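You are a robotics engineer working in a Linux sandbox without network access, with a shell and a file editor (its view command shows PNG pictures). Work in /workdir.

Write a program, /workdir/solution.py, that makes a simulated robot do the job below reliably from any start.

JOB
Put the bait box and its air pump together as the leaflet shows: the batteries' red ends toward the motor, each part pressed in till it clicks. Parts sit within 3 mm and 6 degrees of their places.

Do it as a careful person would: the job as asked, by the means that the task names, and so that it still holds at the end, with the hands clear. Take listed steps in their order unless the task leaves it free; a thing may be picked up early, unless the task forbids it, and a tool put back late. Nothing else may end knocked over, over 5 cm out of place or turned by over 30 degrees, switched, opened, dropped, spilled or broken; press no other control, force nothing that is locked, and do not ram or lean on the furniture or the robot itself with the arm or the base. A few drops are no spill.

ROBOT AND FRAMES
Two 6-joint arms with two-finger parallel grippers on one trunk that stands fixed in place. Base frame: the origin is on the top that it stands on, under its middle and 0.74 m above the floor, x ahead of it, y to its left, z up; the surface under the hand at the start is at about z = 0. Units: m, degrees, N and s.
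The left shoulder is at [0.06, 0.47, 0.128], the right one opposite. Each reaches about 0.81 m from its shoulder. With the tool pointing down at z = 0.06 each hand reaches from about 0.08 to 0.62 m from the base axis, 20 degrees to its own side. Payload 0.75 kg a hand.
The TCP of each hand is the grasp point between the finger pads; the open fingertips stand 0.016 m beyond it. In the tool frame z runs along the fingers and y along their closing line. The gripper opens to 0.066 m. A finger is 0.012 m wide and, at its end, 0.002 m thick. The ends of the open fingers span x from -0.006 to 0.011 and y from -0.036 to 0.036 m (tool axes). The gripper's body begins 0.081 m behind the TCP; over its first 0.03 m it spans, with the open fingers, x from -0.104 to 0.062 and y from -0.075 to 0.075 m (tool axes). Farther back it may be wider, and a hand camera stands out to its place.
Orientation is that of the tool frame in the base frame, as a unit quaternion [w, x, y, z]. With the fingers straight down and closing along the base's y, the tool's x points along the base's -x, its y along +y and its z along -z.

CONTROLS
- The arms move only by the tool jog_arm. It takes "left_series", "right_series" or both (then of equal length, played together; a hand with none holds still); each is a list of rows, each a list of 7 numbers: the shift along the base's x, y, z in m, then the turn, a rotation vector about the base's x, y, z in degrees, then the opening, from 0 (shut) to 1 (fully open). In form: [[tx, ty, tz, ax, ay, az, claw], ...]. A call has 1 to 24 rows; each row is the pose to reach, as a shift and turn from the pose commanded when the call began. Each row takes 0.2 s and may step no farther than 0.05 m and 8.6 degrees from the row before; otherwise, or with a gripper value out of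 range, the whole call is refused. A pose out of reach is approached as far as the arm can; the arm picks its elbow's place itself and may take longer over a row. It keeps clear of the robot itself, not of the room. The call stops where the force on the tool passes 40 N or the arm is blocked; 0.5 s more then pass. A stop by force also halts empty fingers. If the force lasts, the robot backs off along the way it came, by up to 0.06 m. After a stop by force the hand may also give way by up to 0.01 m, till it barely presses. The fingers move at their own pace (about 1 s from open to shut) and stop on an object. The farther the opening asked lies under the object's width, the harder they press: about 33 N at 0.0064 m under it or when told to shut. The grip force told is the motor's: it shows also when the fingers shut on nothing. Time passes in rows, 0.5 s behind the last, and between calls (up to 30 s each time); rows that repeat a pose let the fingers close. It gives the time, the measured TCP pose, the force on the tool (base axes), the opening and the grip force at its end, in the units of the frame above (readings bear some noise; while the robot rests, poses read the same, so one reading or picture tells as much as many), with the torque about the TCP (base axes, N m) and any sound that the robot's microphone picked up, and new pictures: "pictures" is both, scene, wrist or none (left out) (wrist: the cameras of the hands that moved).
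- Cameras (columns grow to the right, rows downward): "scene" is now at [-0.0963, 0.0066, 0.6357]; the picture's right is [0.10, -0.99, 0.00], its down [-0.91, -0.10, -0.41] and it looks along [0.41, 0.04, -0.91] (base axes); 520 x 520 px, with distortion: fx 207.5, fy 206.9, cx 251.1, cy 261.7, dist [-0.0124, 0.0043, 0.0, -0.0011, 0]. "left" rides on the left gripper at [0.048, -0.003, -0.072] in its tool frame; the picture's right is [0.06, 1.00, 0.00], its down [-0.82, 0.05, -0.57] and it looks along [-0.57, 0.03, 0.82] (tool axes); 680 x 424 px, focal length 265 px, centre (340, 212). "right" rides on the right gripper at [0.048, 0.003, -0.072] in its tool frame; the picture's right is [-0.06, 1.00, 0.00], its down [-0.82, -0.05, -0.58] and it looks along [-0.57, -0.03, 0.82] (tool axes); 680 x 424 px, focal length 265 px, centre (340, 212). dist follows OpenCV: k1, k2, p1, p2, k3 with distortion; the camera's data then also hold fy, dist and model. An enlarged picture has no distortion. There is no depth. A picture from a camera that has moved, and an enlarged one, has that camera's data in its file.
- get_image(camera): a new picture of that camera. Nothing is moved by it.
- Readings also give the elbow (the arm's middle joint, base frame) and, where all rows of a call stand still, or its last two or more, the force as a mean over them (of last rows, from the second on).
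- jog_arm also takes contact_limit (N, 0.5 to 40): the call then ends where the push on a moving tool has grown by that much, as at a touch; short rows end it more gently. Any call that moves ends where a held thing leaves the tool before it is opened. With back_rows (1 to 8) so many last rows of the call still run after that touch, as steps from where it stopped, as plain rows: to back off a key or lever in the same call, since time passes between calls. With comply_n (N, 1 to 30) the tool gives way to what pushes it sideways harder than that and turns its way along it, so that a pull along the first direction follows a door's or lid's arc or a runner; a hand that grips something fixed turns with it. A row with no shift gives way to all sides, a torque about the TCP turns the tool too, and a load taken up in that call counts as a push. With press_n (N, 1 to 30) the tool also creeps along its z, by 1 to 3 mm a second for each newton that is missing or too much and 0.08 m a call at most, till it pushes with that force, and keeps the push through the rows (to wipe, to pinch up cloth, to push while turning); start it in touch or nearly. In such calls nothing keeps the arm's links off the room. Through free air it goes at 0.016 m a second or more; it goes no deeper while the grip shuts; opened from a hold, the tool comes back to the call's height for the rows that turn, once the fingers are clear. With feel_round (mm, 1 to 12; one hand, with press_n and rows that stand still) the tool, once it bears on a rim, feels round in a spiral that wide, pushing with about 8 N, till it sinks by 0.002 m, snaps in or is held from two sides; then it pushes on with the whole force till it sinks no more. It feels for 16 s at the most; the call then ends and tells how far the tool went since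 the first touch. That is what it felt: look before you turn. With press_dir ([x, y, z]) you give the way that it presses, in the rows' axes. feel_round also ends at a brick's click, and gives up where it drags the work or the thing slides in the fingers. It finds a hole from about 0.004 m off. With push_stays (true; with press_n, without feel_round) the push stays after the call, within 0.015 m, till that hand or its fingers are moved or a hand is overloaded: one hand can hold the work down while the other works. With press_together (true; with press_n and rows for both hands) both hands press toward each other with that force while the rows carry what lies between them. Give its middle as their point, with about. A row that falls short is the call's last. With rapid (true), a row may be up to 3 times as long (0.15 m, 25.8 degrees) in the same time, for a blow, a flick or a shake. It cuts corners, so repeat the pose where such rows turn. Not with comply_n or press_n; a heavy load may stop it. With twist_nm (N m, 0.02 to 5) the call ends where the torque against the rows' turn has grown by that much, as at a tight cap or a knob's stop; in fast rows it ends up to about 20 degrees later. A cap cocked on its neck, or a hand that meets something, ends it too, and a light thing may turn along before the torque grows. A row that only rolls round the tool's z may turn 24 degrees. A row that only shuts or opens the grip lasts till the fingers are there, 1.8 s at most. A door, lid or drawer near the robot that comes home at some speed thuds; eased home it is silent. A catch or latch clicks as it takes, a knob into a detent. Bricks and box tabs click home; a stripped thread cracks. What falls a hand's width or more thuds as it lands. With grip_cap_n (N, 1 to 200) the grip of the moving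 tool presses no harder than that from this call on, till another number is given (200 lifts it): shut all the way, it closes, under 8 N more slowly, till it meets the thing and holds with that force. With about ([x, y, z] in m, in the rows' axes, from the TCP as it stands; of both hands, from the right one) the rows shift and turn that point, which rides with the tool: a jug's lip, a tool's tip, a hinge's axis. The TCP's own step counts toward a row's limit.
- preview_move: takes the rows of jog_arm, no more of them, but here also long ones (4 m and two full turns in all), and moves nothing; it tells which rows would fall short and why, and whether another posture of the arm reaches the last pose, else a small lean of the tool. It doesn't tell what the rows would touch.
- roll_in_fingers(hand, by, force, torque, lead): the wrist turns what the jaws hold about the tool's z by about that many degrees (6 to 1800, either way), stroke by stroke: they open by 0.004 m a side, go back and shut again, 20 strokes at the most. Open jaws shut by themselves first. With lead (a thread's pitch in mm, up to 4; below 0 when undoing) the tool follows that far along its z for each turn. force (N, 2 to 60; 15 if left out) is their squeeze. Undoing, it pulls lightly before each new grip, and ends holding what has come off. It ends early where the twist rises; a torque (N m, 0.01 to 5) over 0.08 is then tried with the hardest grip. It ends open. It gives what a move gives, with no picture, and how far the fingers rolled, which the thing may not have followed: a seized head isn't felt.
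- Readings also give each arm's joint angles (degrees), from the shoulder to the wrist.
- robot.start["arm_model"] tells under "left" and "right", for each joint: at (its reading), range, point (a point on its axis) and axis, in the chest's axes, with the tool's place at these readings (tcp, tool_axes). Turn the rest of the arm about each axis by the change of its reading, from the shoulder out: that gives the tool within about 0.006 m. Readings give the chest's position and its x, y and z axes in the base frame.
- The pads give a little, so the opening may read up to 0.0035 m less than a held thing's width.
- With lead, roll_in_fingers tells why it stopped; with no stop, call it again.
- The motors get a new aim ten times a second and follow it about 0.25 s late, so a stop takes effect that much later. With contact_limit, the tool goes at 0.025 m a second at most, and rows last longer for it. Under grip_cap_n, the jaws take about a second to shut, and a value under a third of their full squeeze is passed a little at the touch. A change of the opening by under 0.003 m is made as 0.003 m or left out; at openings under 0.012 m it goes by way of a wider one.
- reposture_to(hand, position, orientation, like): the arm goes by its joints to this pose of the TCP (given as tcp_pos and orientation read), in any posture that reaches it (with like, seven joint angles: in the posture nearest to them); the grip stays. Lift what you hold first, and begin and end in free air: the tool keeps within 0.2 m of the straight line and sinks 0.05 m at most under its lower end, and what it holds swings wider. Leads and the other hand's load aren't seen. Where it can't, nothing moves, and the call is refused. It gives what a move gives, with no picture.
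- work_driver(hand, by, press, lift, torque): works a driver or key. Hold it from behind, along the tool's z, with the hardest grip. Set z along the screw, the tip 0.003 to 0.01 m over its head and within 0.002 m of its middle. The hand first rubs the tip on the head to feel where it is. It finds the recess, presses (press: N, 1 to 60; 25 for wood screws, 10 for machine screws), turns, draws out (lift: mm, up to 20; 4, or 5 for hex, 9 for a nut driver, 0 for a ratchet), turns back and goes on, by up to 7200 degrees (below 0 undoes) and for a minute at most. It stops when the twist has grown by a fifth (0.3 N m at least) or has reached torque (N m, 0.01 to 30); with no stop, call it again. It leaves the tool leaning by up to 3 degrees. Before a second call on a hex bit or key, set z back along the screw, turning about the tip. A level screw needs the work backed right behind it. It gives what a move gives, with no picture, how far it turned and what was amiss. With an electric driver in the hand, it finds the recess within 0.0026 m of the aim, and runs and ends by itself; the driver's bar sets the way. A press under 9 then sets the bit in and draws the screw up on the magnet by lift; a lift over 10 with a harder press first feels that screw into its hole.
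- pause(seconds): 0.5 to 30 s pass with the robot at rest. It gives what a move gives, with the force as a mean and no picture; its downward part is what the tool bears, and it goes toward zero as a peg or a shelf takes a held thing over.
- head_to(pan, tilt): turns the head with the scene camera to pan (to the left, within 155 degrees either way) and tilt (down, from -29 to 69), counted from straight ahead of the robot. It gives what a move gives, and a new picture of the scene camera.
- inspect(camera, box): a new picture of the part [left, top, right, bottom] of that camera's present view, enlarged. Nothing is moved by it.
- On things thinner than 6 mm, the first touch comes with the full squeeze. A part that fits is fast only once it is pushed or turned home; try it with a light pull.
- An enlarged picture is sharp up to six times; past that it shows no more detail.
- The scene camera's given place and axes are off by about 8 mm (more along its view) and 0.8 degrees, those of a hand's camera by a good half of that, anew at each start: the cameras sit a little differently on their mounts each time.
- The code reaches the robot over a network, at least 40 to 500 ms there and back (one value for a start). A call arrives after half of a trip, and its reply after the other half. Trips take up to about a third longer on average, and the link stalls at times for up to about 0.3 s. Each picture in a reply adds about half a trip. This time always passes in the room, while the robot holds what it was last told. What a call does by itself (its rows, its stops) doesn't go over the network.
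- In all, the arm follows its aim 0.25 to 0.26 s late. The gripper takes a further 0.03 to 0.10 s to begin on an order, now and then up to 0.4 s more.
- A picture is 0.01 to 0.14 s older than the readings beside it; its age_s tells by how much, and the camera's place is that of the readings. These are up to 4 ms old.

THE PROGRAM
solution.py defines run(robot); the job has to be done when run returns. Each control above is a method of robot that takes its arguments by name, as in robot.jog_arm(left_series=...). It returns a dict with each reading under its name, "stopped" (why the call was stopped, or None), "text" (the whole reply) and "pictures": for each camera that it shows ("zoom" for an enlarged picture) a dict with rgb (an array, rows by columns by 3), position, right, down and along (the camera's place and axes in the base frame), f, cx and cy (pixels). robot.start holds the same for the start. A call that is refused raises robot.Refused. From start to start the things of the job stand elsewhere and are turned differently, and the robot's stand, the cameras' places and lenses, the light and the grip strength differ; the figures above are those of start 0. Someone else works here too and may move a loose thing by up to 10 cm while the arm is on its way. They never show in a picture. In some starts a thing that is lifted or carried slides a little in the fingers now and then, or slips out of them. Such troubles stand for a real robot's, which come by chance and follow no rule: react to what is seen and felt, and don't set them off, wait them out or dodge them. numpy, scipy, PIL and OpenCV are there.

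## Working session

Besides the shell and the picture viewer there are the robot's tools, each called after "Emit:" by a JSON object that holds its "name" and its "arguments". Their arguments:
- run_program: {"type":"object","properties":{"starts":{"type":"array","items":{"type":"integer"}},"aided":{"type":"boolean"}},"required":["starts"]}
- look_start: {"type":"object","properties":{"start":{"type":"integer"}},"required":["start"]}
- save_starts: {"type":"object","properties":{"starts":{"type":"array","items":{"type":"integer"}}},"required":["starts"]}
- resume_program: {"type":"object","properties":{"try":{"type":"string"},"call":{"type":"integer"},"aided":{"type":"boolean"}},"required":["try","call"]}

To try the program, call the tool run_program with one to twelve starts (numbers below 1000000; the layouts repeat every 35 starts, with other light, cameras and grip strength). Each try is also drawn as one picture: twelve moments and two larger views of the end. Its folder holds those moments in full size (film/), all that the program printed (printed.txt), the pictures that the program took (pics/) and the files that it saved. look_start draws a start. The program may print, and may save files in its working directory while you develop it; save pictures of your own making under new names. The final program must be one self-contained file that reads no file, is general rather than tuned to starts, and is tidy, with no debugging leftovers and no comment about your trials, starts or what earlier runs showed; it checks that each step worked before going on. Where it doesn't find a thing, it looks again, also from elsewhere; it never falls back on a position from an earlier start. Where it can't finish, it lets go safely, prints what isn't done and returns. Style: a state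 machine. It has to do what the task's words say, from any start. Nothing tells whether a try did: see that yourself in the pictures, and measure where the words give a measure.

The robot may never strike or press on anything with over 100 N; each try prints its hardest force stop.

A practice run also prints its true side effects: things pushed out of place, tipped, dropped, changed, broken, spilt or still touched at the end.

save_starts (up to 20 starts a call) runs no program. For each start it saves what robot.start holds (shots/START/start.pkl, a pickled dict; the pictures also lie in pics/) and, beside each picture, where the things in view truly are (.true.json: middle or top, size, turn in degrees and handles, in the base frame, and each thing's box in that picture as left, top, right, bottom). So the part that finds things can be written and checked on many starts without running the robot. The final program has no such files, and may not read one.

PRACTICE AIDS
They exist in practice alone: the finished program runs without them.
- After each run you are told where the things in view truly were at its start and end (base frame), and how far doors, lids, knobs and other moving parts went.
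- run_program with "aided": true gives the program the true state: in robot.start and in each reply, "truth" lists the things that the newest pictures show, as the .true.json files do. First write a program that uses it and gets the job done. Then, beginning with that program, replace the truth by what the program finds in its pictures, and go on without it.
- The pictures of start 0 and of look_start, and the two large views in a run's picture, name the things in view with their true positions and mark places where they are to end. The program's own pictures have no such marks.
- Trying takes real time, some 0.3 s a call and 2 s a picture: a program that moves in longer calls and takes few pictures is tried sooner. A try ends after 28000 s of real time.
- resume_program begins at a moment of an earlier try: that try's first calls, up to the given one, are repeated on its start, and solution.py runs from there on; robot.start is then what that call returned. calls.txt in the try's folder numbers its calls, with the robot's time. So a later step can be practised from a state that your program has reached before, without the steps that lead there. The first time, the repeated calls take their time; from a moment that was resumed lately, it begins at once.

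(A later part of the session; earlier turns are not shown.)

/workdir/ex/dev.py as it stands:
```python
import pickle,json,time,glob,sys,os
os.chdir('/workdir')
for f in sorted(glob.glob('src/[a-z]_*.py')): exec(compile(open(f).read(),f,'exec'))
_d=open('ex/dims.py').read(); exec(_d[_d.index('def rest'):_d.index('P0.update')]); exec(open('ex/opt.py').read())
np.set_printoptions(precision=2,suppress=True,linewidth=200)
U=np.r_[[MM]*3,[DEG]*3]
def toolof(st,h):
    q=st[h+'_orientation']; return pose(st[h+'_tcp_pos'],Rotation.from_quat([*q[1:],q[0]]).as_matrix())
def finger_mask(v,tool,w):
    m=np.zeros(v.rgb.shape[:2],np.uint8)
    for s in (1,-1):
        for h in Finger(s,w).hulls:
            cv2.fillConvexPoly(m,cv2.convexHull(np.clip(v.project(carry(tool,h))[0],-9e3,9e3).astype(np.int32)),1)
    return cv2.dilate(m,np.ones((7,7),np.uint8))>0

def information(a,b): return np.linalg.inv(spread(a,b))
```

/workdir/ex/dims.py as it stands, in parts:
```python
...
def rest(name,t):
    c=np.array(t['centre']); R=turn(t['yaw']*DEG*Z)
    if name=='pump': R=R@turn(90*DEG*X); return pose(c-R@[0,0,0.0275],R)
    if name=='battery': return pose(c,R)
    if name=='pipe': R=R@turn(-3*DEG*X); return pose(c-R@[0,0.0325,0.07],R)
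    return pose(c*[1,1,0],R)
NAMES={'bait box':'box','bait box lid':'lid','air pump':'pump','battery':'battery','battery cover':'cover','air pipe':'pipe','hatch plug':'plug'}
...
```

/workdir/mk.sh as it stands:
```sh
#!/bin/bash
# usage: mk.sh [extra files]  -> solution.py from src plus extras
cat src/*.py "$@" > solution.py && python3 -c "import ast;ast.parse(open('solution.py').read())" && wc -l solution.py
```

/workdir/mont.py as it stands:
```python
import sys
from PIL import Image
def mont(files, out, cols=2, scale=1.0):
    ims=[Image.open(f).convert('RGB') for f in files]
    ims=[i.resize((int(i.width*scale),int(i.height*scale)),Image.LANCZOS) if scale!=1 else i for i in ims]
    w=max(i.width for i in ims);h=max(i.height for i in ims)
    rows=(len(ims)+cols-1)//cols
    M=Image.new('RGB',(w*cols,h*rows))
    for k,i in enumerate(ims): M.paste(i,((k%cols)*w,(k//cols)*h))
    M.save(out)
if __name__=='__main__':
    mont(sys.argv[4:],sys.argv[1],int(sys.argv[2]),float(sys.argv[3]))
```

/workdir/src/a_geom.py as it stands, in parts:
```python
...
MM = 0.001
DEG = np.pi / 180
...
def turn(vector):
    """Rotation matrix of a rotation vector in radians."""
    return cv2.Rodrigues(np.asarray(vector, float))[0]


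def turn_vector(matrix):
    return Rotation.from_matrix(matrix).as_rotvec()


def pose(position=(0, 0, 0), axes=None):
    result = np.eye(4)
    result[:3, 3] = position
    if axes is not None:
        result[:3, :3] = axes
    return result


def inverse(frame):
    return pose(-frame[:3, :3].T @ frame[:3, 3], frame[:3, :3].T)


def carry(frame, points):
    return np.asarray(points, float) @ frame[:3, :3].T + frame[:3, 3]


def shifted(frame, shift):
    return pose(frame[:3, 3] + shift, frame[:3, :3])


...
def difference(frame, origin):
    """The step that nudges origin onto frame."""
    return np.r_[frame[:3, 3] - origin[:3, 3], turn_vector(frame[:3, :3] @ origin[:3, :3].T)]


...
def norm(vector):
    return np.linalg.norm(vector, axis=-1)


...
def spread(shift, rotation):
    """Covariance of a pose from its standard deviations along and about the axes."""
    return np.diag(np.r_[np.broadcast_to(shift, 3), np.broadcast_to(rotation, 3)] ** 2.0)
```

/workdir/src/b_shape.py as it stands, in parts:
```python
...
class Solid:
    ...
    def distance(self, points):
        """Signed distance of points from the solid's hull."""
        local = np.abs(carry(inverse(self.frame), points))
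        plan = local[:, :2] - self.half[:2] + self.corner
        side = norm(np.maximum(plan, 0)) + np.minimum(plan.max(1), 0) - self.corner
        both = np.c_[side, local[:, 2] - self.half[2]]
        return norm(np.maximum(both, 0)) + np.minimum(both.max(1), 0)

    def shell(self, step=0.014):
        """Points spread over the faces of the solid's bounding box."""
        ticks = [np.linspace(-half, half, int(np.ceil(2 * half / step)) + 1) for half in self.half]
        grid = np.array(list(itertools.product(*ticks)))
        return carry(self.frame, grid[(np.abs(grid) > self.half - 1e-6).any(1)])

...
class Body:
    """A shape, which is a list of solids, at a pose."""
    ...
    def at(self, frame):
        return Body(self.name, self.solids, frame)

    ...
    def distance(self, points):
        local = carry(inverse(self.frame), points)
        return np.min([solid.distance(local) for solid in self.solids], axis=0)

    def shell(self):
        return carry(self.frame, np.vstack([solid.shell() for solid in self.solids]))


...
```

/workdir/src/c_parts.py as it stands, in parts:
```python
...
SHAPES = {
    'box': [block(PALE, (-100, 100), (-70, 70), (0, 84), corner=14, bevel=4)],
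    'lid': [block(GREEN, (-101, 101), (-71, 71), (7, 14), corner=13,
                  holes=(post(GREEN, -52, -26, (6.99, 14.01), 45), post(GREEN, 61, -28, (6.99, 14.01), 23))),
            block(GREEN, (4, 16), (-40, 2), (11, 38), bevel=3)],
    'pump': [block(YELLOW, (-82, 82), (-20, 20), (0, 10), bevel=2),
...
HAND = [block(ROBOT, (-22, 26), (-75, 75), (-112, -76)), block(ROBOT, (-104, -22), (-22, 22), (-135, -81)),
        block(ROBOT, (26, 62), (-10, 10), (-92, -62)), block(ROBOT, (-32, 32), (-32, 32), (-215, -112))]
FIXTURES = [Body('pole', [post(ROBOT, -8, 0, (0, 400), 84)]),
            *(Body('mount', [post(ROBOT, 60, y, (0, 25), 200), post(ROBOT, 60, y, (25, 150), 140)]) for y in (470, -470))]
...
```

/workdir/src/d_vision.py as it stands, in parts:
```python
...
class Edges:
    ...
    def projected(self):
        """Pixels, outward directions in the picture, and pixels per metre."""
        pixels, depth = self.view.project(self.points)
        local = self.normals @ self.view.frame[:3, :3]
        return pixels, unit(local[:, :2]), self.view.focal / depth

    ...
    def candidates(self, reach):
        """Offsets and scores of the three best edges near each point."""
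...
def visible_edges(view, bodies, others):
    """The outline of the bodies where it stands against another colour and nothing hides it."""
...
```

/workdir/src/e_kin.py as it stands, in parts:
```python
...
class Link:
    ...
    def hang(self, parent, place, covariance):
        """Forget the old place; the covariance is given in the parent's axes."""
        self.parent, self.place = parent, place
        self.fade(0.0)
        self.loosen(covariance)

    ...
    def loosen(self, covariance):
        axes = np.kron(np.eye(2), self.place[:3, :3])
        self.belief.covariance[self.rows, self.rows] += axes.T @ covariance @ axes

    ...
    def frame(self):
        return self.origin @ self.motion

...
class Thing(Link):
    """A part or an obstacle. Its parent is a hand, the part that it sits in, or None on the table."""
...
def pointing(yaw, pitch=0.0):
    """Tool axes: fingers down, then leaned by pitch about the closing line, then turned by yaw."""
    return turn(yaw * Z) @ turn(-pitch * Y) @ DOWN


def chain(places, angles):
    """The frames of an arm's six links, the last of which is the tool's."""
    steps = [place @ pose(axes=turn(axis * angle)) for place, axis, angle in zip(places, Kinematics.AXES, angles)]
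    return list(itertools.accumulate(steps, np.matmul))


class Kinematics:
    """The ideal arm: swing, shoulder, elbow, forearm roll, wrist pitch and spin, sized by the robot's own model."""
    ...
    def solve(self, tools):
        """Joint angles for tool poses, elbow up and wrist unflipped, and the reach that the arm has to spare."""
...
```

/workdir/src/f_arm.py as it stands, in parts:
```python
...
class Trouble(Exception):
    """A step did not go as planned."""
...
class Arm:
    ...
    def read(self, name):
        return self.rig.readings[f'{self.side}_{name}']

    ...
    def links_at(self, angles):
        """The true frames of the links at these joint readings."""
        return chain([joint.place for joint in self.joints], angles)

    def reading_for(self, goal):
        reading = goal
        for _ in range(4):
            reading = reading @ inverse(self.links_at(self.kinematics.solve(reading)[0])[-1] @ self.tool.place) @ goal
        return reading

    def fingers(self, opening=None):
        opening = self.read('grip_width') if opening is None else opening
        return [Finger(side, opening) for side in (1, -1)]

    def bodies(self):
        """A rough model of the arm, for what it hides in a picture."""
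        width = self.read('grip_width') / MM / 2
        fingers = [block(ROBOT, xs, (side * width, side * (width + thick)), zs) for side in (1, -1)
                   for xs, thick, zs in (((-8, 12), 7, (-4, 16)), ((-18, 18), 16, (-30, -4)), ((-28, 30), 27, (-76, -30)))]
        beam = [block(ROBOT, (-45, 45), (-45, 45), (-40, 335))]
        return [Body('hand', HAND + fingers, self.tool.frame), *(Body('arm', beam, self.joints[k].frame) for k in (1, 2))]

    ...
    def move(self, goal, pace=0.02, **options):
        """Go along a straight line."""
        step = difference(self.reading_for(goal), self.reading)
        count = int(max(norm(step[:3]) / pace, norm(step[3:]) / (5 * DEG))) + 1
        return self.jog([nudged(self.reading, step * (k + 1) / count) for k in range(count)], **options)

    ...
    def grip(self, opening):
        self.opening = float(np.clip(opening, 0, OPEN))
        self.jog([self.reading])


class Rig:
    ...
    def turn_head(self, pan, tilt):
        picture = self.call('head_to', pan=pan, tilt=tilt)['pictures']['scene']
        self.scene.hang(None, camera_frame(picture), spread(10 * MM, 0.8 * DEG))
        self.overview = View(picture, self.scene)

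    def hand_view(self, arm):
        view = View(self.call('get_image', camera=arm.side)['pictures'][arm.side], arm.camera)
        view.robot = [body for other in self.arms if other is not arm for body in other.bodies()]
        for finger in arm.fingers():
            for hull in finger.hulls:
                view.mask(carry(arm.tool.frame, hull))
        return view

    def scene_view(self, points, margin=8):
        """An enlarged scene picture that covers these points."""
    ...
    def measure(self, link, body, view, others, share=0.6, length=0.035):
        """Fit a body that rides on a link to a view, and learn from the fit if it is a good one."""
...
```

```bash
cd /workdir && cat > src/g_plan.py <<'EOF'


# ---------------------------------------------------------------- holds and seats, in mm

PAD = np.array([3, 0, 8]) * MM
STAND_OFF = pose(-0.07 * Z)


@dataclass(eq=False)
class Hold:
    """The tool's pose in a part's frame, and the width of what lies between the fingers."""
    frame: np.ndarray
    width: float
    cost: float


def holds(pad, closing, width, leans=(0, 15, -15, 30, -30, 42, -42), costs=(0, 0)):
    """Holds from above with the pads at a point, leaned about the closing line, with the hand either way round."""
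    result = []
    for lean, (side, cost) in itertools.product(leans, zip((1, -1), costs)):
        fingers = turn(lean * DEG * closing) @ -Z
        axes = np.c_[np.cross(side * closing, fingers), side * closing, fingers]
        result.append(Hold(pose(np.array(pad) * MM - axes @ PAD, axes), width * MM, cost))
    return result


def seats(x, y, z, yaws=(0,)):
    return [pose(np.array([x, y, z]) * MM, turn(yaw * DEG * Z)) for yaw in yaws]


HOLDS = {
    'lid': holds((10, -14, 26), X, 12),
    'pump': holds((54, 0, 28), Y, 40) + holds((61, 11, 41), X, 42, leans=(-33, -39, -45, -51, -57)),
    'battery': holds((0, 0, 0), Y, 26),
    'cover': holds((0, 0, 20), Y, 40),
    'pipe': holds((0, 58, 132), X, 12),
    'plug': [hold for yaw in range(0, 180, 30) for hold in holds((0, 0, 22), turn(yaw * DEG * Z) @ X, 21.5, (0, 15, -15, 30, -30))],
}
LIFT_OUT = {'pipe': 0.075}
LIFT_IN = {'pipe': 0.085}
LIFT = 0.045


# ---------------------------------------------------------------- planning

def clearance(points, radii, bodies):
    """The least gap that balls around the points of each row leave to the table and to the bodies."""
    flat = points.reshape(-1, 3)
    gaps = flat[:, 2].copy()
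    for body in bodies:
        size = max(solid.radius + norm(solid.frame[:3, 3]) for solid in body.solids)
        near = norm(flat - body.frame[:3, 3]) < size + 0.08
        if near.any():
            gaps[near] = np.minimum(gaps[near], body.distance(flat[near]))
    return (gaps.reshape(points.shape[:-1]) - radii).min(-1)


class Outline:
    """Balls that cover an arm's forearm, its hand and what the hand carries."""
    HAND_POINTS = Body('hand', HAND).shell()

    def __init__(self, arm, opening, load=()):
        self.arm = arm
        fine = np.vstack([finger.shell() for finger in arm.fingers(opening)] + list(load))
        self.points = np.vstack([fine, self.HAND_POINTS])
        self.forearm = np.linspace(0.1, arm.kinematics.fore, 6)[:, None] * Z
        self.radii = np.repeat([0, 0.006, 0.045], [len(fine), len(self.HAND_POINTS), len(self.forearm)])

    def gaps(self, postures, bodies):
        links = [self.arm.links_at(angles) for angles in postures]
        points = [np.vstack([carry(frames[-1], self.points), carry(frames[2], self.forearm)]) for frames in links]
        return clearance(np.array(points), self.radii, bodies)


def strain(arm, tools):
    """How awkward these tool poses are for an arm; infinite where it can't take them."""
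    angles, spare = arm.kinematics.solve(tools)
    low, high = arm.kinematics.limits.T
    room = np.minimum(angles - low, high - angles) / DEG - (5, 5, 0, 14, 9, 14)
    lean = np.arccos(np.clip(-tools[..., 2, 2], -1, 1)) / DEG
    cost = (lean / 35) ** 2 + (np.maximum(0.07 - spare, 0) / 0.035) ** 2 + (angles[..., 3] / (70 * DEG)) ** 2
    cost += (np.maximum(1 - room / 12, 0) ** 2).sum(-1) + (np.maximum(40 - angles[..., 4] / DEG, 0) / 15) ** 2
    able = (spare > 0.012) & (room > 0).all(-1) & (angles[..., 4] > 15 * DEG) & (np.abs(angles[..., 3]) < 100 * DEG)
    return np.where(able & (lean < 62), cost, np.inf)


def stations(tools, lift):
    """The poses that taking or setting down needs: in touch, standing off, and lifted."""
    raised = tools.copy()
    raised[..., 2, 3] += lift
    return np.array([tools, tools @ STAND_OFF, raised])


def handling(arms, frames, choices, lift):
    """The strain of handling a part, indexed by arm, by the part's pose and by hold."""
    tools = np.array(frames)[:, None] @ np.array([hold.frame for hold in choices])
    level = np.where(np.abs(tools[..., 2, 1]) < 0.35, 0, np.inf)
    return np.array([strain(arm, stations(tools, lift)).max(0) + level for arm in arms])


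def crowding(arm, frame, hold, lift, bodies):
    """How near the hand comes to other things when it handles a part at this pose."""
    postures = arm.kinematics.solve(np.array([arm.reading_for(tool) for tool in stations(frame @ hold.frame, lift)]))[0]
    gap = Outline(arm, min(hold.width + 0.02, OPEN)).gaps(postures, bodies).min()
    return np.inf if gap < 0.001 else (max(0.012 - gap, 0) / 0.008) ** 2


@dataclass
class Transfer:
    cost: float
    arm: Arm = None
    hold: Hold = None
    goal: np.ndarray = None


def best_transfer(arms, name, source, goals, bodies):
    """The easiest way to take a part at its source pose and bring it to one of the goals in one hold."""
    choices, lifts = HOLDS[name], (LIFT_OUT.get(name, LIFT), LIFT_IN.get(name, LIFT))
    costs = handling(arms, [source], choices, lifts[0]) + handling(arms, goals, choices, lifts[1])
    costs += [hold.cost for hold in choices]
    best, taking = Transfer(np.inf), {}
    for a, g, h in zip(*np.unravel_index(np.argsort(costs, axis=None)[:150], costs.shape)):
        if costs[a, g, h] >= best.cost:
            break
        if (a, h) not in taking:
            taking[a, h] = crowding(arms[a], source, choices[h], lifts[0], bodies)
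        if (cost := costs[a, g, h] + taking[a, h]) < best.cost:
            cost += crowding(arms[a], goals[g], choices[h], lifts[1], bodies)
            best = min(best, Transfer(cost, arms[a], choices[h], goals[g]), key=lambda transfer: transfer.cost)
    return best


def spaced(arm, corners):
    """Postures along straight lines in joint space, about one row of a jog apart."""
    postures = []
    for first, last in zip(corners, corners[1:]):
        tools = [arm.links_at(first + share * (last - first))[-1] for share in np.linspace(0, 1, 9)]
        steps = np.array([difference(after, before) for before, after in zip(tools, tools[1:])])
        count = int(8 * max(norm(steps[:, :3]).max() / 0.03, norm(steps[:, 3:]).max() / (6.5 * DEG)) + 0.98)
        postures += [first + (last - first) * (k + 1) / count for k in range(count)]
    return postures or [corners[-1]]


def route(arm, goal, bodies):
    """Postures that bring the tool to the goal, lifting from the shoulder as far as it takes to keep clear."""
    load = [carry(arm.load.place, Body('load', SHAPES[arm.load.name]).shell())] if arm.load else []
    outline = Outline(arm, arm.read('grip_width'), load)
    ends = arm.angles, arm.kinematics.solve(arm.reading_for(goal))[0]
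    end_gaps = outline.gaps(ends, bodies)
    low, high = arm.kinematics.limits.T
    best, best_slack = None, -np.inf
    for lifts in sorted(itertools.product((0, 8, 18, 32), repeat=2), key=sum):
        above = [np.clip(end + lift * DEG * np.array([0, -1, 0, 0, 1, 0]), low + 0.03, high - 0.03) for end, lift in zip(ends, lifts)]
        postures = spaced(arm, [ends[0], *above, ends[1]])
        rows = np.arange(len(postures))
        need = np.minimum(0.03, np.minimum(end_gaps[0] + 0.005 * rows, end_gaps[1] + 0.005 * rows[::-1]))
        slack = (outline.gaps(postures, bodies) - need).min()
        if slack > best_slack:
            best, best_slack = postures, slack
        if slack > -0.002:
            break
    return best
EOF
cat > ex/plan_test.py <<'EOF'
exec(open('/workdir/ex/dev.py').read())
class Fake:
    def __init__(s,st): s.start=st
def world(s):
    st=pickle.load(open(f'shots/{s}/start.pkl','rb')); T=json.load(open(f'shots/{s}/pics/000_scene.true.json'))['things']
    B=[]
    for t in T:
        if t['name'] in NAMES: B.append(Body(NAMES[t['name']],SHAPES[NAMES[t['name']]],rest(NAMES[t['name']],t)))
        if t['name']=='parts stand': R=turn(t['yaw']*DEG*Z); B.append(Body('stand',SHAPES['stand'],pose(np.array(t['centre'])*[1,1,0]+R@[.05,0,0],R)))
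        if 'leaflet' in t['name']: R=turn(t['yaw']*DEG*Z); B.append(Body('leaflet',SHAPES['leaflet'],pose(np.array(t['centre'])*[1,1,0]-R@[0,.096,0],R)))
    return Rig(Fake(st)),B
if __name__=='__main__':
  for s in range(25):
    rig,B=world(s); box=[b for b in B if b.name=='box'][0]; out=[]; t0=time.time()
    for yaw in (0,180):
        lid=box.frame@seats(0,0,78,(yaw,))[0]; pump=lid@seats(0,38,14)[0]
        G={'lid':[[lid]],'pump':[[pump]],'battery':[[pump@seats(x,0,23)[0]] for x in (-49.6,5.6)],'cover':[[pump@f for f in seats(-22,0,10,(0,180))]],'pipe':[[lid@seats(61,-28,-57)[0]]],'plug':[[lid@f for f in seats(-52,-26,6,range(0,360,30))]]}
        W=list(B); row=[]
        for name in G:
            for b,goals in zip([b for b in B if b.name==name],G[name]):
                W.remove(b); r=best_transfer(rig.arms,name,b.frame,goals,W+FIXTURES); W.append(b.at(goals[0]))
                row.append('%s %s%4.1f'%(name[:3],r.arm.side[0] if r.arm else '-',r.cost))
        out.append(' '.join(row))
    print('%2d'%s,' | '.join(out),'%.1f'%(time.time()-t0))
EOF
python3 ex/plan_test.py
```

```text
 0 lid l 0.0 pum r 4.7 bat l 3.6 bat r 1.4 cov l 1.4 pip r 1.3 plu r 1.2 | lid l 0.4 pum - inf bat l 2.6 bat r 3.8 cov l 0.0 pip r 1.7 plu r 1.2 2.1
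 1 lid l 0.0 pum - inf bat - inf bat r 3.3 cov l 0.5 pip - inf plu l 1.1 | lid l 0.2 pum l 4.5 bat - inf bat - inf cov l 0.0 pip r 3.5 plu l 0.8 1.6
 2 lid l 0.0 pum r 4.4 bat r 4.3 bat - inf cov l 0.4 pip r 1.6 plu l 0.6 | lid l 0.0 pum - inf bat - inf bat r 3.3 cov l 0.0 pip - inf plu l 1.2 4.0
 3 lid l 0.0 pum - inf bat l 1.4 bat - inf cov l 0.0 pip - inf plu l 0.8 | lid l 0.0 pum r 4.1 bat l 1.4 bat - inf cov l 0.0 pip - inf plu l 0.8 4.5
 4 lid l 0.5 pum - inf bat r 3.9 bat - inf cov l 0.0 pip - inf plu l 1.4 | lid l 0.0 pum - inf bat r 4.8 bat r 3.1 cov l 2.0 pip - inf plu l 1.2 1.1
 5 lid l 1.7 pum - inf bat r 2.5 bat - inf cov l 0.8 pip r 1.8 plu l 1.8 | lid l 0.6 pum r 5.3 bat r 1.6 bat - inf cov l 7.2 pip r 0.3 plu l 2.0 3.5
 6 lid l 0.6 pum l 5.4 bat r 2.2 bat l 3.3 cov l 0.4 pip - inf plu l 3.8 | lid l 0.7 pum - inf bat l 2.4 bat l 2.9 cov l 0.6 pip r 2.2 plu l 0.6 4.8
 7 lid l 1.2 pum - inf bat l 4.6 bat - inf cov l 0.4 pip r 0.8 plu r 2.4 | lid l 0.9 pum r 7.3 bat r 5.7 bat - inf cov l 0.5 pip - inf plu r 2.5 1.7
 8 lid l 0.7 pum - inf bat r 2.2 bat r 2.2 cov - inf pip r 0.5 plu l 2.5 | lid l 2.2 pum - inf bat r 2.8 bat r 2.2 cov l 0.4 pip r 0.5 plu l 1.2 2.1
 9 lid l 0.4 pum - inf bat r 2.2 bat r 3.4 cov l 0.5 pip r 1.7 plu l 0.6 | lid l 0.4 pum l 5.3 bat - inf bat l 6.1 cov l 0.5 pip r 2.1 plu l 0.6 4.6
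10 lid l 0.3 pum - inf bat r 2.4 bat r 3.8 cov l 0.1 pip r 1.6 plu l 0.6 | lid l 0.0 pum - inf bat r 1.4 bat r 7.3 cov l 0.4 pip - inf plu l 1.2 4.3
11 lid l 0.0 pum - inf bat l 2.1 bat - inf cov l 0.0 pip r 3.7 plu l 0.6 | lid l 0.0 pum - inf bat l 2.1 bat - inf cov l 0.0 pip - inf plu l 0.6 4.9
12 lid l 0.3 pum - inf bat - inf bat r 7.3 cov l 0.0 pip r 1.8 plu r 1.1 | lid l 0.0 pum - inf bat r 1.8 bat r 5.8 cov l 0.8 pip - inf plu r 1.4 1.9
13 lid l 0.5 pum - inf bat r 3.0 bat - inf cov l 2.6 pip r 1.7 plu l 1.1 | lid l 0.0 pum - inf bat r 1.4 bat l 3.6 cov l 4.1 pip r 3.2 plu l 0.6 5.8
14 lid l 0.0 pum - inf bat - inf bat l 2.1 cov l 0.0 pip - inf plu l 0.6 | lid l 0.0 pum - inf bat - inf bat l 2.1 cov l 0.0 pip r 3.5 plu l 0.6 4.7
15 lid l 0.9 pum - inf bat r 3.9 bat l 2.6 cov l 0.4 pip r 1.0 plu r 1.6 | lid l 0.6 pum r 6.7 bat r 2.2 bat r 2.2 cov l 0.4 pip - inf plu r 1.1 2.0
16 lid l 5.8 pum - inf bat r 2.2 bat r 2.5 cov l 5.9 pip - inf plu r 0.6 | lid l 4.5 pum - inf bat r 3.4 bat r 2.2 cov - inf pip r 0.7 plu r 1.4 4.1
17 lid l 0.1 pum - inf bat r 1.4 bat r 3.3 cov l 0.4 pip - inf plu l 1.5 | lid l 0.6 pum - inf bat r 2.3 bat r 1.7 cov l 0.3 pip r 0.1 plu l 0.6 4.0
18 lid l 0.5 pum - inf bat - inf bat l 2.8 cov l 0.6 pip r 1.8 plu l 0.6 | lid l 0.5 pum - inf bat - inf bat l 2.1 cov l 0.4 pip - inf plu l 3.3 4.6
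19 lid l 0.5 pum - inf bat - inf bat - inf cov l 0.0 pip - inf plu l 0.6 | lid l 0.0 pum r 4.4 bat - inf bat r 7.3 cov l 0.8 pip - inf plu l 1.1 3.8
20 lid l 0.2 pum r 5.2 bat - inf bat r 1.4 cov l 2.6 pip r 0.7 plu l 1.2 | lid l 0.5 pum - inf bat - inf bat r 3.8 cov l 0.0 pip r 2.1 plu l 1.2 1.7
21 lid l 1.0 pum - inf bat r 8.1 bat r 7.9 cov l 0.5 pip r 2.9 plu l 1.2 | lid l 0.5 pum - inf bat r 2.5 bat r 2.1 cov l 2.4 pip - inf plu l 1.5 1.8
22 lid l 0.0 pum r 5.3 bat l 2.3 bat - inf cov l 0.0 pip - inf plu l 0.6 | lid l 0.0 pum - inf bat l 2.3 bat - inf cov l 0.0 pip r 4.5 plu l 1.2 1.6
23 lid l 0.5 pum - inf bat r 0.7 bat r 1.4 cov - inf pip - inf plu l 2.0 | lid l 1.8 pum - inf bat r 0.8 bat r 1.5 cov l 0.6 pip r 0.6 plu l 1.5 2.7
24 lid l 0.2 pum - inf bat r 2.8 bat l 5.2 cov l 0.0 pip - inf plu l 1.2 | lid l 0.0 pum - inf bat - inf bat - inf cov l 1.6 pip r 1.8 plu l 0.9 3.4
```

```bash
cd /workdir && python3 - <<'EOF'
s=open('src/g_plan.py').read()
s=s.replace("HOLDS = {\n","HOLDS = {\n    'box': holds((0, 66, 70), Y, 7) + holds((0, -66, 70), Y, 7),\n")
open('src/g_plan.py','w').write(s)
EOF
cat > src/i_cell.py <<'EOF'


# ---------------------------------------------------------------- skills

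ON_TABLE = spread((3 * MM, 3 * MM, 0.2 * MM), (0.15 * DEG, 0.15 * DEG, 3 * DEG))
JOSTLED = spread((1.5 * MM, 1.5 * MM, 0), (0, 0, 1 * DEG))
IN_HAND = spread(2 * MM, 2.5 * DEG)
SURVEY = (((0.26, 0.30, 0.27), -50), ((0.28, 0.17, 0.25), -100), ((0.36, 0.25, 0.26), -10))


class Cell:
    """The things on the table, and what the robot can do with them."""

    def __init__(self, robot):
        self.rig = Rig(robot)
        names = 'box lid pump cover plug battery battery pipe stand leaflet'.split()
        self.things = [Thing(self.rig.belief, name) for name in names]

    def named(self, name):
        return [thing for thing in self.things if thing.name == name]

    def bodies(self, *left_out):
        return [thing.body for thing in self.things if thing.found and thing not in left_out] + FIXTURES

    def study(self, view):
        """Fit each known thing to a view; returns the fits by thing."""
        return {thing: self.rig.measure(thing, thing.body, view, self.bodies(thing))
                for thing in self.things if thing.found and thing.name not in ('stand', 'leaflet')}

    def look(self, arm):
        return self.study(self.rig.hand_view(arm))

    def look_from_above(self, *things):
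        return self.study(self.rig.scene_view(np.vstack([thing.body.shell() for thing in things])))

    def travel(self, arm, goal):
        postures = route(arm, goal, self.bodies(arm.load))
        reply = arm.jog([chain(arm.kinematics.places, angles)[-1] for angles in postures])
        if reply['stopped']:
            raise Trouble(f'the {arm.side} arm was stopped: {reply["stopped"]}')

    def station(self, arm, position, yaw):
        """A pose given for the left arm, or its mirror image for the right one."""
        side = np.sign(arm.kinematics.shoulder[1])
        return pose(np.array(position) * (1, side, 1), pointing(side * yaw * DEG))

    def park(self, arm):
        self.travel(arm, self.station(arm, (0.30, 0.47, 0.28), 0))

    def calibrate(self, arm):
        """Learn where the hand's camera sits from the fingertips, and the joints' errors from the things."""
        for position, yaw in SURVEY:
            self.travel(arm, self.station(arm, position, yaw))
            view = self.rig.hand_view(arm)
            mask, view.masked = view.masked, 0 * view.masked
            self.rig.measure(arm.tool, Body('fingers', arm.fingers(), arm.tool.frame), view, [], share=0.8)
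            view.masked = mask
            self.study(view)
EOF
cat > ex/hook.py <<'EOF'


# ===== development hooks
import pickle, time
np.set_printoptions(precision=2, suppress=True, linewidth=220)
U = np.r_[[MM] * 3, [DEG] * 3]
NAMES = {'bait box': 'box', 'bait box lid': 'lid', 'air pump': 'pump', 'battery': 'battery', 'battery cover': 'cover', 'air pipe': 'pipe', 'hatch plug': 'plug'}
DEV = dict(n=0, calls=0, truth=None)
def rest(name, t):
    c = np.array(t['centre']); R = turn(t['yaw'] * DEG * Z)
    if name == 'pump': R = R @ turn(90 * DEG * X); return pose(c - R @ [0, 0, 0.0275], R)
    if name == 'battery': return pose(c, R)
    if name == 'pipe': R = R @ turn(-3 * DEG * X); return pose(c - R @ [0, 0.0325, 0.07], R)
    return pose(c * [1, 1, 0], R)
def overlay(view, bodies, others=()):
    im = view.rgb.copy()
    for b in bodies:
        e = visible_edges(view, [b], [o for o in [*bodies, *others] if o is not b])
        if len(e.points) == 0: continue
        pix, out, sc = e.projected(); off, s = e.candidates(5)
        ok = ((np.abs(off) < 2.2 * np.hypot(.5, .2 * MM * sc)[:, None]) & (s > .15)).any(1)
        for p, k in zip(pix, ok): cv2.circle(im, tuple(np.rint(p * 8).astype(int)), 8, (0, 255, 255) if k else (255, 0, 255), -1, cv2.LINE_AA, 3)
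    return im
_study = Cell.study
def study(self, view, *a, **k):
    before = {t: inverse(view.camera.frame) @ t.frame for t in self.things}
    fits = _study(self, view, *a, **k); DEV['n'] += 1
    view.frame = view.camera.frame
    cam = next((a.side for a in self.rig.arms if a.camera is view.camera), 'scene')
    print('  look %d %s:' % (DEV['n'], cam), '; '.join('%s %.2f/%d d%.1f,%.1f' % (t.name[:4], f.share, f.length / MM, *(lambda d: (norm(d[:3]) / MM, norm(d[3:]) / DEG))(difference(inverse(view.camera.frame) @ t.frame, before[t]))) for t, f in fits.items() if f.length > 0.01))
    shown = [t for t in self.things if t.found]
    cv2.imwrite('o%03d.jpg' % DEV['n'], overlay(view, [t.body for t in shown])[..., ::-1], [1, 92])
    pickle.dump(dict(rgb=view.rgb, focal=view.focal, centre=view.centre, frame=view.frame, masked=view.masked, cam=cam, things=[(t.name, t.frame) for t in shown],
                     tools={a.side: (a.tool.frame, a.read('grip_width')) for a in self.rig.arms}, robot=[(b.name, b.frame) for b in view.robot]), open('o%03d.pkl' % DEV['n'], 'wb'))
    return fits
Cell.study = study
_call = Rig.call
def call(self, control, **arguments):
    reply = _call(self, control, **arguments); DEV['calls'] += 1
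    if reply.get('truth'): DEV['truth'] = reply['truth']
    extra = {k: v for k, v in reply.items() if k not in self.robot.start and k not in ('truth',) and 'allow a turn' not in k and 'mean force' not in k}
    opts = {k: v for k, v in arguments.items() if not k.endswith('_series') and k not in ('camera', 'box')}
    if control == 'jog_arm' and (extra or reply['stopped'] or opts):
        side = 'left' if 'left_series' in arguments else 'right'
        print('  call %d t%.0f' % (DEV['calls'], reply['clock']), opts, 'stopped:', reply['stopped'], extra, 'F', reply[side + '_force'], 'w', reply[side + '_grip_width'])
    return reply
Rig.call = call
_settle = Arm.settle
def settle(self, goal, *a, **k):
    n = DEV['calls']; e0 = difference(self.tool.frame, goal) / U; r = _settle(self, goal, *a, **k)
    print('  settle', r, DEV['calls'] - n, e0.round(1), '->', (difference(self.tool.frame, goal) / U).round(1)); return r
Arm.settle = settle
def aided_init(cell, truth):
    free = list(cell.things)
    for t in truth:
        R = turn(t['yaw'] * DEG * Z); c = np.array(t['centre']) * [1, 1, 0]
        if t['name'] in NAMES: name = NAMES[t['name']]; f = rest(name, t)
        elif t['name'] == 'parts stand': name, f = 'stand', pose(c + R @ [.05, 0, 0], R)
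        elif 'leaflet' in t['name']: name, f = 'leaflet', pose(c - R @ [0, .096, 0], R)
        else: continue
        thing = next(x for x in free if x.name == name); free.remove(thing)
        thing.hang(None, f, ON_TABLE + (spread(1 * MM, 2 * DEG) if name == 'pipe' else 0)); thing.found = True
EOF
cat > ex/e7.py <<'EOF'

def take(cell, thing, tr):
    arm, hold = tr.arm, tr.hold
    print('TAKE', thing.name, arm.side, 'cost %.1f' % tr.cost, 'call', DEV['calls'], (thing.frame @ hold.frame)[:3, 2])
    cell.travel(arm, thing.frame @ hold.frame @ STAND_OFF); cell.look(arm)
    arm.grip(hold.width + 0.024)
    arm.move(thing.frame @ hold.frame @ pose(-0.028 * Z)); cell.look(arm)
    arm.settle(thing.frame @ hold.frame @ pose(-0.02 * Z), sideways=1 * MM, angle=1 * DEG)
    arm.settle(thing.frame @ hold.frame, sideways=1 * MM, upright=1.5 * MM, angle=1 * DEG)
    arm.grip(0); print('  width', arm.read('grip_width'), arm.read('gripper_force'), arm.read('force'))
    thing.hang(arm.tool, inverse(arm.tool.frame) @ thing.frame, IN_HAND); arm.load = thing
    arm.move(shifted(arm.tool.frame, LIFT_OUT.get(thing.name, LIFT) * Z)); cell.look(arm)
    print('  in hand', difference(thing.place, inverse(hold.frame)) / U, arm.read('grip_width'), arm.read('force'))
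def let_go(cell, arm, tr, parent, cov):
    thing = arm.load; f = thing.frame
    arm.grip(tr.hold.width + 0.016); arm.load = None
    thing.hang(parent, inverse(parent.frame) @ f if parent else f, cov)
    arm.move(arm.tool.frame @ STAND_OFF); arm.grip(OPEN); cell.look(arm)
def put(cell, thing, tr):
    arm = tr.arm; tool = lambda rise: shifted(tr.goal, rise * Z) @ inverse(thing.place)
    cell.travel(arm, tool(LIFT)); cell.look(arm); cell.look_from_above(thing)
    arm.settle(tool(0.012), sideways=2 * MM, angle=1 * DEG)
    r = arm.move(tool(-0.012), pace=0.003, contact_limit=8); print('  down', difference(thing.frame, tr.goal) / U, r['text'][:300])
    let_go(cell, arm, tr, None, ON_TABLE + spread(2 * MM, 2 * DEG))
    print('  put', difference(thing.frame, tr.goal) / U)
def insert(cell, thing, tr, parent, entries, force=15):
    arm = tr.arm; seat = inverse(parent.frame) @ tr.goal; box = cell.things[0]
    tool = lambda rise: shifted(parent.frame @ seat, rise * Z) @ inverse(thing.place)
    off = lambda: difference(inverse(parent.frame) @ thing.frame, seat) / U
    print('INSERT', thing.name, 'call', DEV['calls'])
    cell.travel(arm, tool(LIFT_IN.get(thing.name, LIFT) + 0.005)); cell.look(arm); cell.look_from_above(thing, box)
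    for entry in entries:
        arm.settle(tool(entry * MM + 0.012), sideways=1 * MM); cell.look(arm); cell.look_from_above(thing, box)
        arm.settle(tool(entry * MM + 0.005), upright=2 * MM); print('  above', off())
    r = arm.move(tool(0), pace=0.004, contact_limit=12); print('  down', off())
    for f in (8, 16, 28):
        r = arm.jog([arm.reading] * 6, press_n=f, press_dir=[0, 0, -1]); print('  pressed', f, off())
        if 'click' in r['text']: print(r['text']); break
    box.loosen(JOSTLED); thing.loosen(IN_HAND); cell.look(arm); print('  seen', off())
    let_go(cell, arm, tr, parent, spread(1.5 * MM, 1.5 * DEG)); print('  left', off())
def start(robot):
    cell = Cell(robot); rig = cell.rig
    for arm in rig.arms: cell.park(arm)
    rig.turn_head(0, 58); aided_init(cell, DEV['truth'])
    cell.look_from_above(*cell.things[:2]); cell.look_from_above(cell.things[0], cell.things[2], *cell.named('pipe'))
    for arm in rig.arms: cell.calibrate(arm); cell.park(arm)
    for arm in rig.arms: print(arm.side, [round(float(turn_vector(j.place[:3, :3]) @ a / DEG), 1) for j, a in zip(arm.joints, Kinematics.AXES)])
    return cell
EOF
cat > ex/r1.py <<'EOF'
def run(robot):
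    cell = start(robot); rig = cell.rig; box, lid = cell.things[:2]
    tr = best_transfer(rig.arms, 'box', box.frame, [pose((0.19, 0, 0), turn(y * DEG * Z)) for y in (0, 180)], cell.bodies(box))
    take(cell, box, tr); put(cell, box, tr); cell.park(tr.arm)
    tr = best_transfer(rig.arms, 'lid', lid.frame, [box.frame @ s for s in seats(0, 0, 78, (0, 180))], cell.bodies(lid))
    take(cell, lid, tr); insert(cell, lid, tr, box, [7]); cell.park(tr.arm); cell.look_from_above(box, lid)
    print([t for t in DEV['truth'] if 'box' in t['name']], box.frame[:3, 3] / MM, lid.frame[:3, 3] / MM)
EOF
./mk.sh ex/hook.py ex/e7.py ex/r1.py
```

```text
1128 solution.py
```

Emit:
{"name": "run_program", "arguments": {"starts": [24], "aided": true}}

```text
start 24: the program ran to its end; ended at 128 s after 86 calls; force stops 0; side effects: none; picture: runs/010_start24/film.png
truly, at the start (base frame, m): bait box middle [0.267, 0.043, 0.043], turned 28.0 degrees; bait box lid middle [0.253, 0.303, 0.019], turned -175.0 degrees; air pump middle [0.139, -0.143, 0.02], turned 105.0 degrees; battery middle [0.447, -0.201, 0.013], turned -111.0 degrees; battery middle [0.474, -0.044, 0.013], turned 150.0 degrees; battery cover middle [0.53, 0.382, 0.017], turned -66.0 degrees; air pipe middle [0.371, -0.213, 0.077], turned -91.0 degrees; hatch plug middle [0.445, 0.103, 0.015], turned -39.0 degrees; parts stand middle [0.336, -0.162, 0.025], turned -91.0 degrees; bait box leaflet middle [0.652, 0.022, 0.133], turned -91.0 degrees
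truly, at the end (base frame, m): bait box middle [0.176, -0.004, 0.063], turned 5.0 degrees; bait box lid middle [0.179, 0.016, 0.118], turned -175.0 degrees; air pump middle [0.135, -0.155, 0.02], turned 106.0 degrees; battery middle [0.447, -0.201, 0.013], turned -111.0 degrees; battery middle [0.474, -0.044, 0.013], turned 150.0 degrees; battery cover middle [0.53, 0.382, 0.017], turned -66.0 degrees; air pipe middle [0.371, -0.213, 0.077], turned -91.0 degrees; hatch plug middle [0.445, 0.103, 0.015], turned -39.0 degrees; parts stand middle [0.336, -0.162, 0.025], turned -91.0 degrees
.1; lid 0.97/630 d0.8,0.1; plug 0.69/44 d1.1,0.1; batt 0.48/48 d1.5,0.1; batt 0.41/96 d1.3,0.1
  look 16 left: lid 0.96/446 d0.4,0.1
  settle True 2 [ 0.6 -0.3  8.3 -0.3  0.   0.4] -> [-0.3  0.2 -1.1  0.2  0.  -0.1]
  settle True 2 [-0.4  0.1 18.9  0.2  0.  -0.1] -> [ 0.4 -0.6 -0.7 -0.  -0.1 -0. ]
  width 0.0133 33.1 [-1.1, -0.3, 4.5]
  look 17 left: lid 0.99/362 d0.4,0.3
  in hand [ 0.39 -0.69 -2.17 -0.38 -0.26 -0.03] 0.0133 [0.6, -0.8, -7.9]
INSERT lid call 54
  look 18 left: box 0.71/48 d2.2,11.0; lid 0.71/264 d0.5,0.4; batt 0.96/92 d1.0,0.2
  look 19 scene: box 0.27/12 d0.3,0.1; lid 1.00/234 d1.0,0.1
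  settle False 8 [ 10.   -1.7  34.4   2.3   0.2 -10.9] -> [ 0.7 -1.3 -0.4 -0.4  0.   0.2]
  look 20 left: lid 0.22/83 d0.0,0.0; batt 0.39/28 d0.0,0.0
  look 21 scene: lid 0.98/171 d2.8,0.1
  settle False 8 [ 1.3 -3.8  6.6 -0.5  0.   0.1] -> [ 2.  -1.2  2.8 -0.5 -0.3 -0. ]
  above [ 2.02 -2.52 14.78 -0.58 -0.14 -0.02]
  call 76 t111 {'contact_limit': 12} stopped: stopped in row 3 (left hand): the force on the tool changed by as much as was asked; the commanded pose now lies on the row's line, as far along as the tool got {'stopped in row 3 (left hand)': "the force on the tool changed by as much as was asked; the commanded pose now lies on the row's line, as far along as the tool got"} F [-1.5, 11.8, -4.5] w 0.0133
  down [ 1.32 -0.42 14.85 -0.49 -0.07 -0.1 ]
  call 77 t113 {'press_n': 8, 'press_dir': [0, 0, -1]} stopped: None {} F [-0.2, 2.9, 6.6] w 0.0133
  pressed 8 [ 2.16 -3.68 14.74 -1.39 -0.07 -0.15]
  call 78 t115 {'press_n': 16, 'press_dir': [0, 0, -1]} stopped: None {} F [-0.2, 0.8, 16.9] w 0.0133
  pressed 16 [ 1.93 -4.71 14.67 -2.04 -0.01 -0.2 ]
  call 79 t117 {'press_n': 28, 'press_dir': [0, 0, -1]} stopped: None {} F [0.1, 0.9, 31.3] w 0.0133
  pressed 28 [ 1.89 -6.53 14.66 -3.35 -0.06 -0.32]
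  look 22 left: lid 0.90/401 d7.4,16.7; batt 0.52/64 d0.0,0.0
  seen [  1.4  -11.87  19.68 -20.02   1.31  -0.46]
  look 23 left: lid 0.18/115 d0.7,0.3; plug 0.64/56 d2.3,0.3; pipe 0.49/156 d1.6,0.3
  left [  1.4  -11.87  19.68 -20.02   1.31  -0.46]
  look 24 scene: lid 0.21/119 d0.0,0.0; plug 1.00/104 d0.1,0.0; batt 1.00/35 d0.1,0.1
[{'name': 'bait box', 'centre': [0.176, -0.004, 0.063], 'size': [0.2, 0.14, 0.085], 'yaw': 5.0, 'tilt': 19, 'foot_top_z': [0.0, 0.126]}, {'name': 'bait box lid', 'centre': [0.179, 0.016, 0.118], 'size': [0.202, 0.142, 0.038], 'yaw': -175.0, 'tilt': 19, 'foot_top_z': [0.073, 0.162]}] [189.34  -2.6   12.92] [190.63 -10.35 111.01]
```

```bash
cd /workdir; cat runs/010_start24/printed.txt | cut -c1-330
```

```text
  look 1 scene: box 0.95/588 d6.2,1.6; lid 0.96/868 d3.8,0.9; cove 1.00/384 d7.8,1.3; plug 1.00/232 d7.4,1.1; batt 0.65/148 d9.1,0.9
  look 2 scene: box 0.94/580 d0.2,0.1; pump 0.96/480 d1.8,0.2; plug 1.00/228 d0.1,0.1; batt 0.95/208 d1.0,0.1; batt 0.66/148 d0.3,0.1; pipe 0.94/336 d3.9,0.9
  look 3 left: box 0.91/480 d11.2,2.3; lid 1.00/656 d13.4,2.4; pump 0.69/44 d18.8,2.3; cove 0.96/212 d12.3,2.3; plug 1.00/252 d6.4,2.2; batt 0.64/148 d12.7,2.3; batt 0.52/120 d7.5,2.3; pipe 0.62/84 d16.1,2.0
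  look 4 left: box 1.00/616 d1.2,0.1; lid 1.00/144 d1.1,0.0; pump 0.87/568 d1.4,0.2; plug 0.96/184 d1.2,0.0; batt 0.66/76 d1.3,0.1; pipe 0.73/288 d1.8,0.3
  look 5 left: box 0.77/268 d1.3,0.1; lid 1.00/304 d1.3,0.1; cove 1.00/176 d1.3,0.1; plug 0.83/20 d1.3,0.1; batt 0.69/36 d1.4,0.1
  look 6 right: box 0.76/180 d35.7,4.5; pump 0.93/628 d22.9,4.5; cove 0.92/352 d58.6,4.4; plug 0.92/220 d41.8,4.4; batt 0.61/140 d28.0,4.5; batt 0.77/172 d34.7,4.4; pipe 0.95/348 d22.6,4.6
  look 7 right: box 0.99/696 d1.3,0.3; lid 0.89/676 d0.7,0.4; pump 0.84/584 d1.2,0.3; batt 0.68/92 d1.9,0.3; batt 0.84/188 d1.8,0.6; pipe 0.83/284 d1.5,0.4
  look 8 right: box 1.00/268 d2.2,0.3; plug 0.93/224 d2.2,0.3; batt 0.58/92 d0.9,0.3; batt 0.81/52 d1.6,0.2; pipe 0.87/304 d1.4,0.3
left [0.5, -0.3, 0.1, -1.8, 0.1, -1.1]
right [0.6, 0.0, -0.1, -2.6, -0.1, 3.3]
TAKE box left cost 0.0 call 19 [ 0.  0. -1.]
  look 9 left: box 1.00/384 d0.8,0.0; lid 1.00/164 d0.4,0.1; pump 0.92/144 d1.2,0.1
  look 10 left: box 0.86/90 d0.9,0.1; lid 1.00/116 d0.7,0.1
  settle True 1 [ 1.8 -3.7 10.6 -0.8 -0.4 -0.2] -> [ 0.4  0.6  0.  -0.  -0.1 -0.1]
  settle True 1 [ 0.3  0.6 20.  -0.  -0.1 -0.1] -> [-0.6  0.6  0.1  0.1 -0.1 -0. ]
  width 0.0078 32.9 [-0.2, -0.2, 5.6]
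  look 11 left: box 0.80/157 d1.4,0.6; lid 1.00/136 d0.4,0.0
  in hand [ 1.03 -0.08 -0.67  0.47 -0.23 -0.08] 0.0078 [1.2, -3.0, -10.4]
  look 12 left: box 0.94/190 d0.7,0.8; lid 1.00/160 d0.6,0.1
  look 13 scene: box 1.00/224 d1.2,0.3; pump 1.00/63 d0.1,0.0
  settle True 3 [ 1.5 -2.3 47.3 -1.8  0.8 -0. ] -> [-0.4 -1.1  1.7 -0.3 -0.5  0.5]
  call 36 t61 {'contact_limit': 8} stopped: stopped in row 4 (left hand): the force on the tool changed by as much as was asked; the commanded pose now lies on the row's line, as far along as the tool got {'stopped in row 4 (left hand)': "the force on the tool changed by as much as was asked; the commanded pose now lies on the r
  down [ 1.46 -1.99 13.34 -0.42 -0.62  0.12] clock: 60.9
left_tcp_pos: [0.1894, 0.0655, 0.0896]
left_orientation: [0.001, 0.999, -0.02, 0.025]
left_force: [-0.2, 2.8, 0.2]
left_ft_torque: [-0.7, 0.17, -0.14]
left_grip_width: 0.0096
left_gripper_force: 33.0
left_joint angles: [73.6, 16.4, 0.0, 95.0, -3.0, 67.6, -107.7]
left_elbow: [0.1, 0.334, 
  look 14 left: box 0.50/160 d0.3,0.1; lid 1.00/192 d0.4,0.1; pump 0.55/124 d0.3,0.1
  put [ 1.46 -1.99 13.34 -0.42 -0.62  0.12]
TAKE lid left cost 0.0 call 42 [ 0.  0. -1.]
  look 15 left: box 0.37/92 d1.0,0.1; lid 0.97/630 d0.8,0.1; plug 0.69/44 d1.1,0.1; batt 0.48/48 d1.5,0.1; batt 0.41/96 d1.3,0.1
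  look 16 left: lid 0.96/446 d0.4,0.1
  settle True 2 [ 0.6 -0.3  8.3 -0.3  0.   0.4] -> [-0.3  0.2 -1.1  0.2  0.  -0.1]
  settle True 2 [-0.4  0.1 18.9  0.2  0.  -0.1] -> [ 0.4 -0.6 -0.7 -0.  -0.1 -0. ]
  width 0.0133 33.1 [-1.1, -0.3, 4.5]
  look 17 left: lid 0.99/362 d0.4,0.3
  in hand [ 0.39 -0.69 -2.17 -0.38 -0.26 -0.03] 0.0133 [0.6, -0.8, -7.9]
INSERT lid call 54
  look 18 left: box 0.71/48 d2.2,11.0; lid 0.71/264 d0.5,0.4; batt 0.96/92 d1.0,0.2
  look 19 scene: box 0.27/12 d0.3,0.1; lid 1.00/234 d1.0,0.1
  settle False 8 [ 10.   -1.7  34.4   2.3   0.2 -10.9] -> [ 0.7 -1.3 -0.4 -0.4  0.   0.2]
  look 20 left: lid 0.22/83 d0.0,0.0; batt 0.39/28 d0.0,0.0
  look 21 scene: lid 0.98/171 d2.8,0.1
  settle False 8 [ 1.3 -3.8  6.6 -0.5  0.   0.1] -> [ 2.  -1.2  2.8 -0.5 -0.3 -0. ]
  above [ 2.02 -2.52 14.78 -0.58 -0.14 -0.02]
  call 76 t111 {'contact_limit': 12} stopped: stopped in row 3 (left hand): the force on the tool changed by as much as was asked; the commanded pose now lies on the row's line, as far along as the tool got {'stopped in row 3 (left hand)': "the force on the tool changed by as much as was asked; the commanded pose now lies on the
  down [ 1.32 -0.42 14.85 -0.49 -0.07 -0.1 ]
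  call 77 t113 {'press_n': 8, 'press_dir': [0, 0, -1]} stopped: None {} F [-0.2, 2.9, 6.6] w 0.0133
  pressed 8 [ 2.16 -3.68 14.74 -1.39 -0.07 -0.15]
  call 78 t115 {'press_n': 16, 'press_dir': [0, 0, -1]} stopped: None {} F [-0.2, 0.8, 16.9] w 0.0133
  pressed 16 [ 1.93 -4.71 14.67 -2.04 -0.01 -0.2 ]
  call 79 t117 {'press_n': 28, 'press_dir': [0, 0, -1]} stopped: None {} F [0.1, 0.9, 31.3] w 0.0133
  pressed 28 [ 1.89 -6.53 14.66 -3.35 -0.06 -0.32]
  look 22 left: lid 0.90/401 d7.4,16.7; batt 0.52/64 d0.0,0.0
  seen [  1.4  -11.87  19.68 -20.02   1.31  -0.46]
  look 23 left: lid 0.18/115 d0.7,0.3; plug 0.64/56 d2.3,0.3; pipe 0.49/156 d1.6,0.3
  left [  1.4  -11.87  19.68 -20.02   1.31  -0.46]
  look 24 scene: lid 0.21/119 d0.0,0.0; plug 1.00/104 d0.1,0.0; batt 1.00/35 d0.1,0.1
[{'name': 'bait box', 'centre': [0.176, -0.004, 0.063], 'size': [0.2, 0.14, 0.085], 'yaw': 5.0, 'tilt': 19, 'foot_top_z': [0.0, 0.126]}, {'name': 'bait box lid', 'centre': [0.179, 0.016, 0.118], 'size': [0.202, 0.142, 0.038], 'yaw': -175.0, 'tilt': 19, 'foot_top_z': [0.073, 0.162]}] [189.34  -2.6   12.92] [190.63 -10.35 111.01]
```

```bash
cd /workdir; python3 mont.py v/a.png 3 0.8 runs/010_start24/o0{02,04,07,12,13,14,15,17,24}.jpg
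```

```text
(no output)
```

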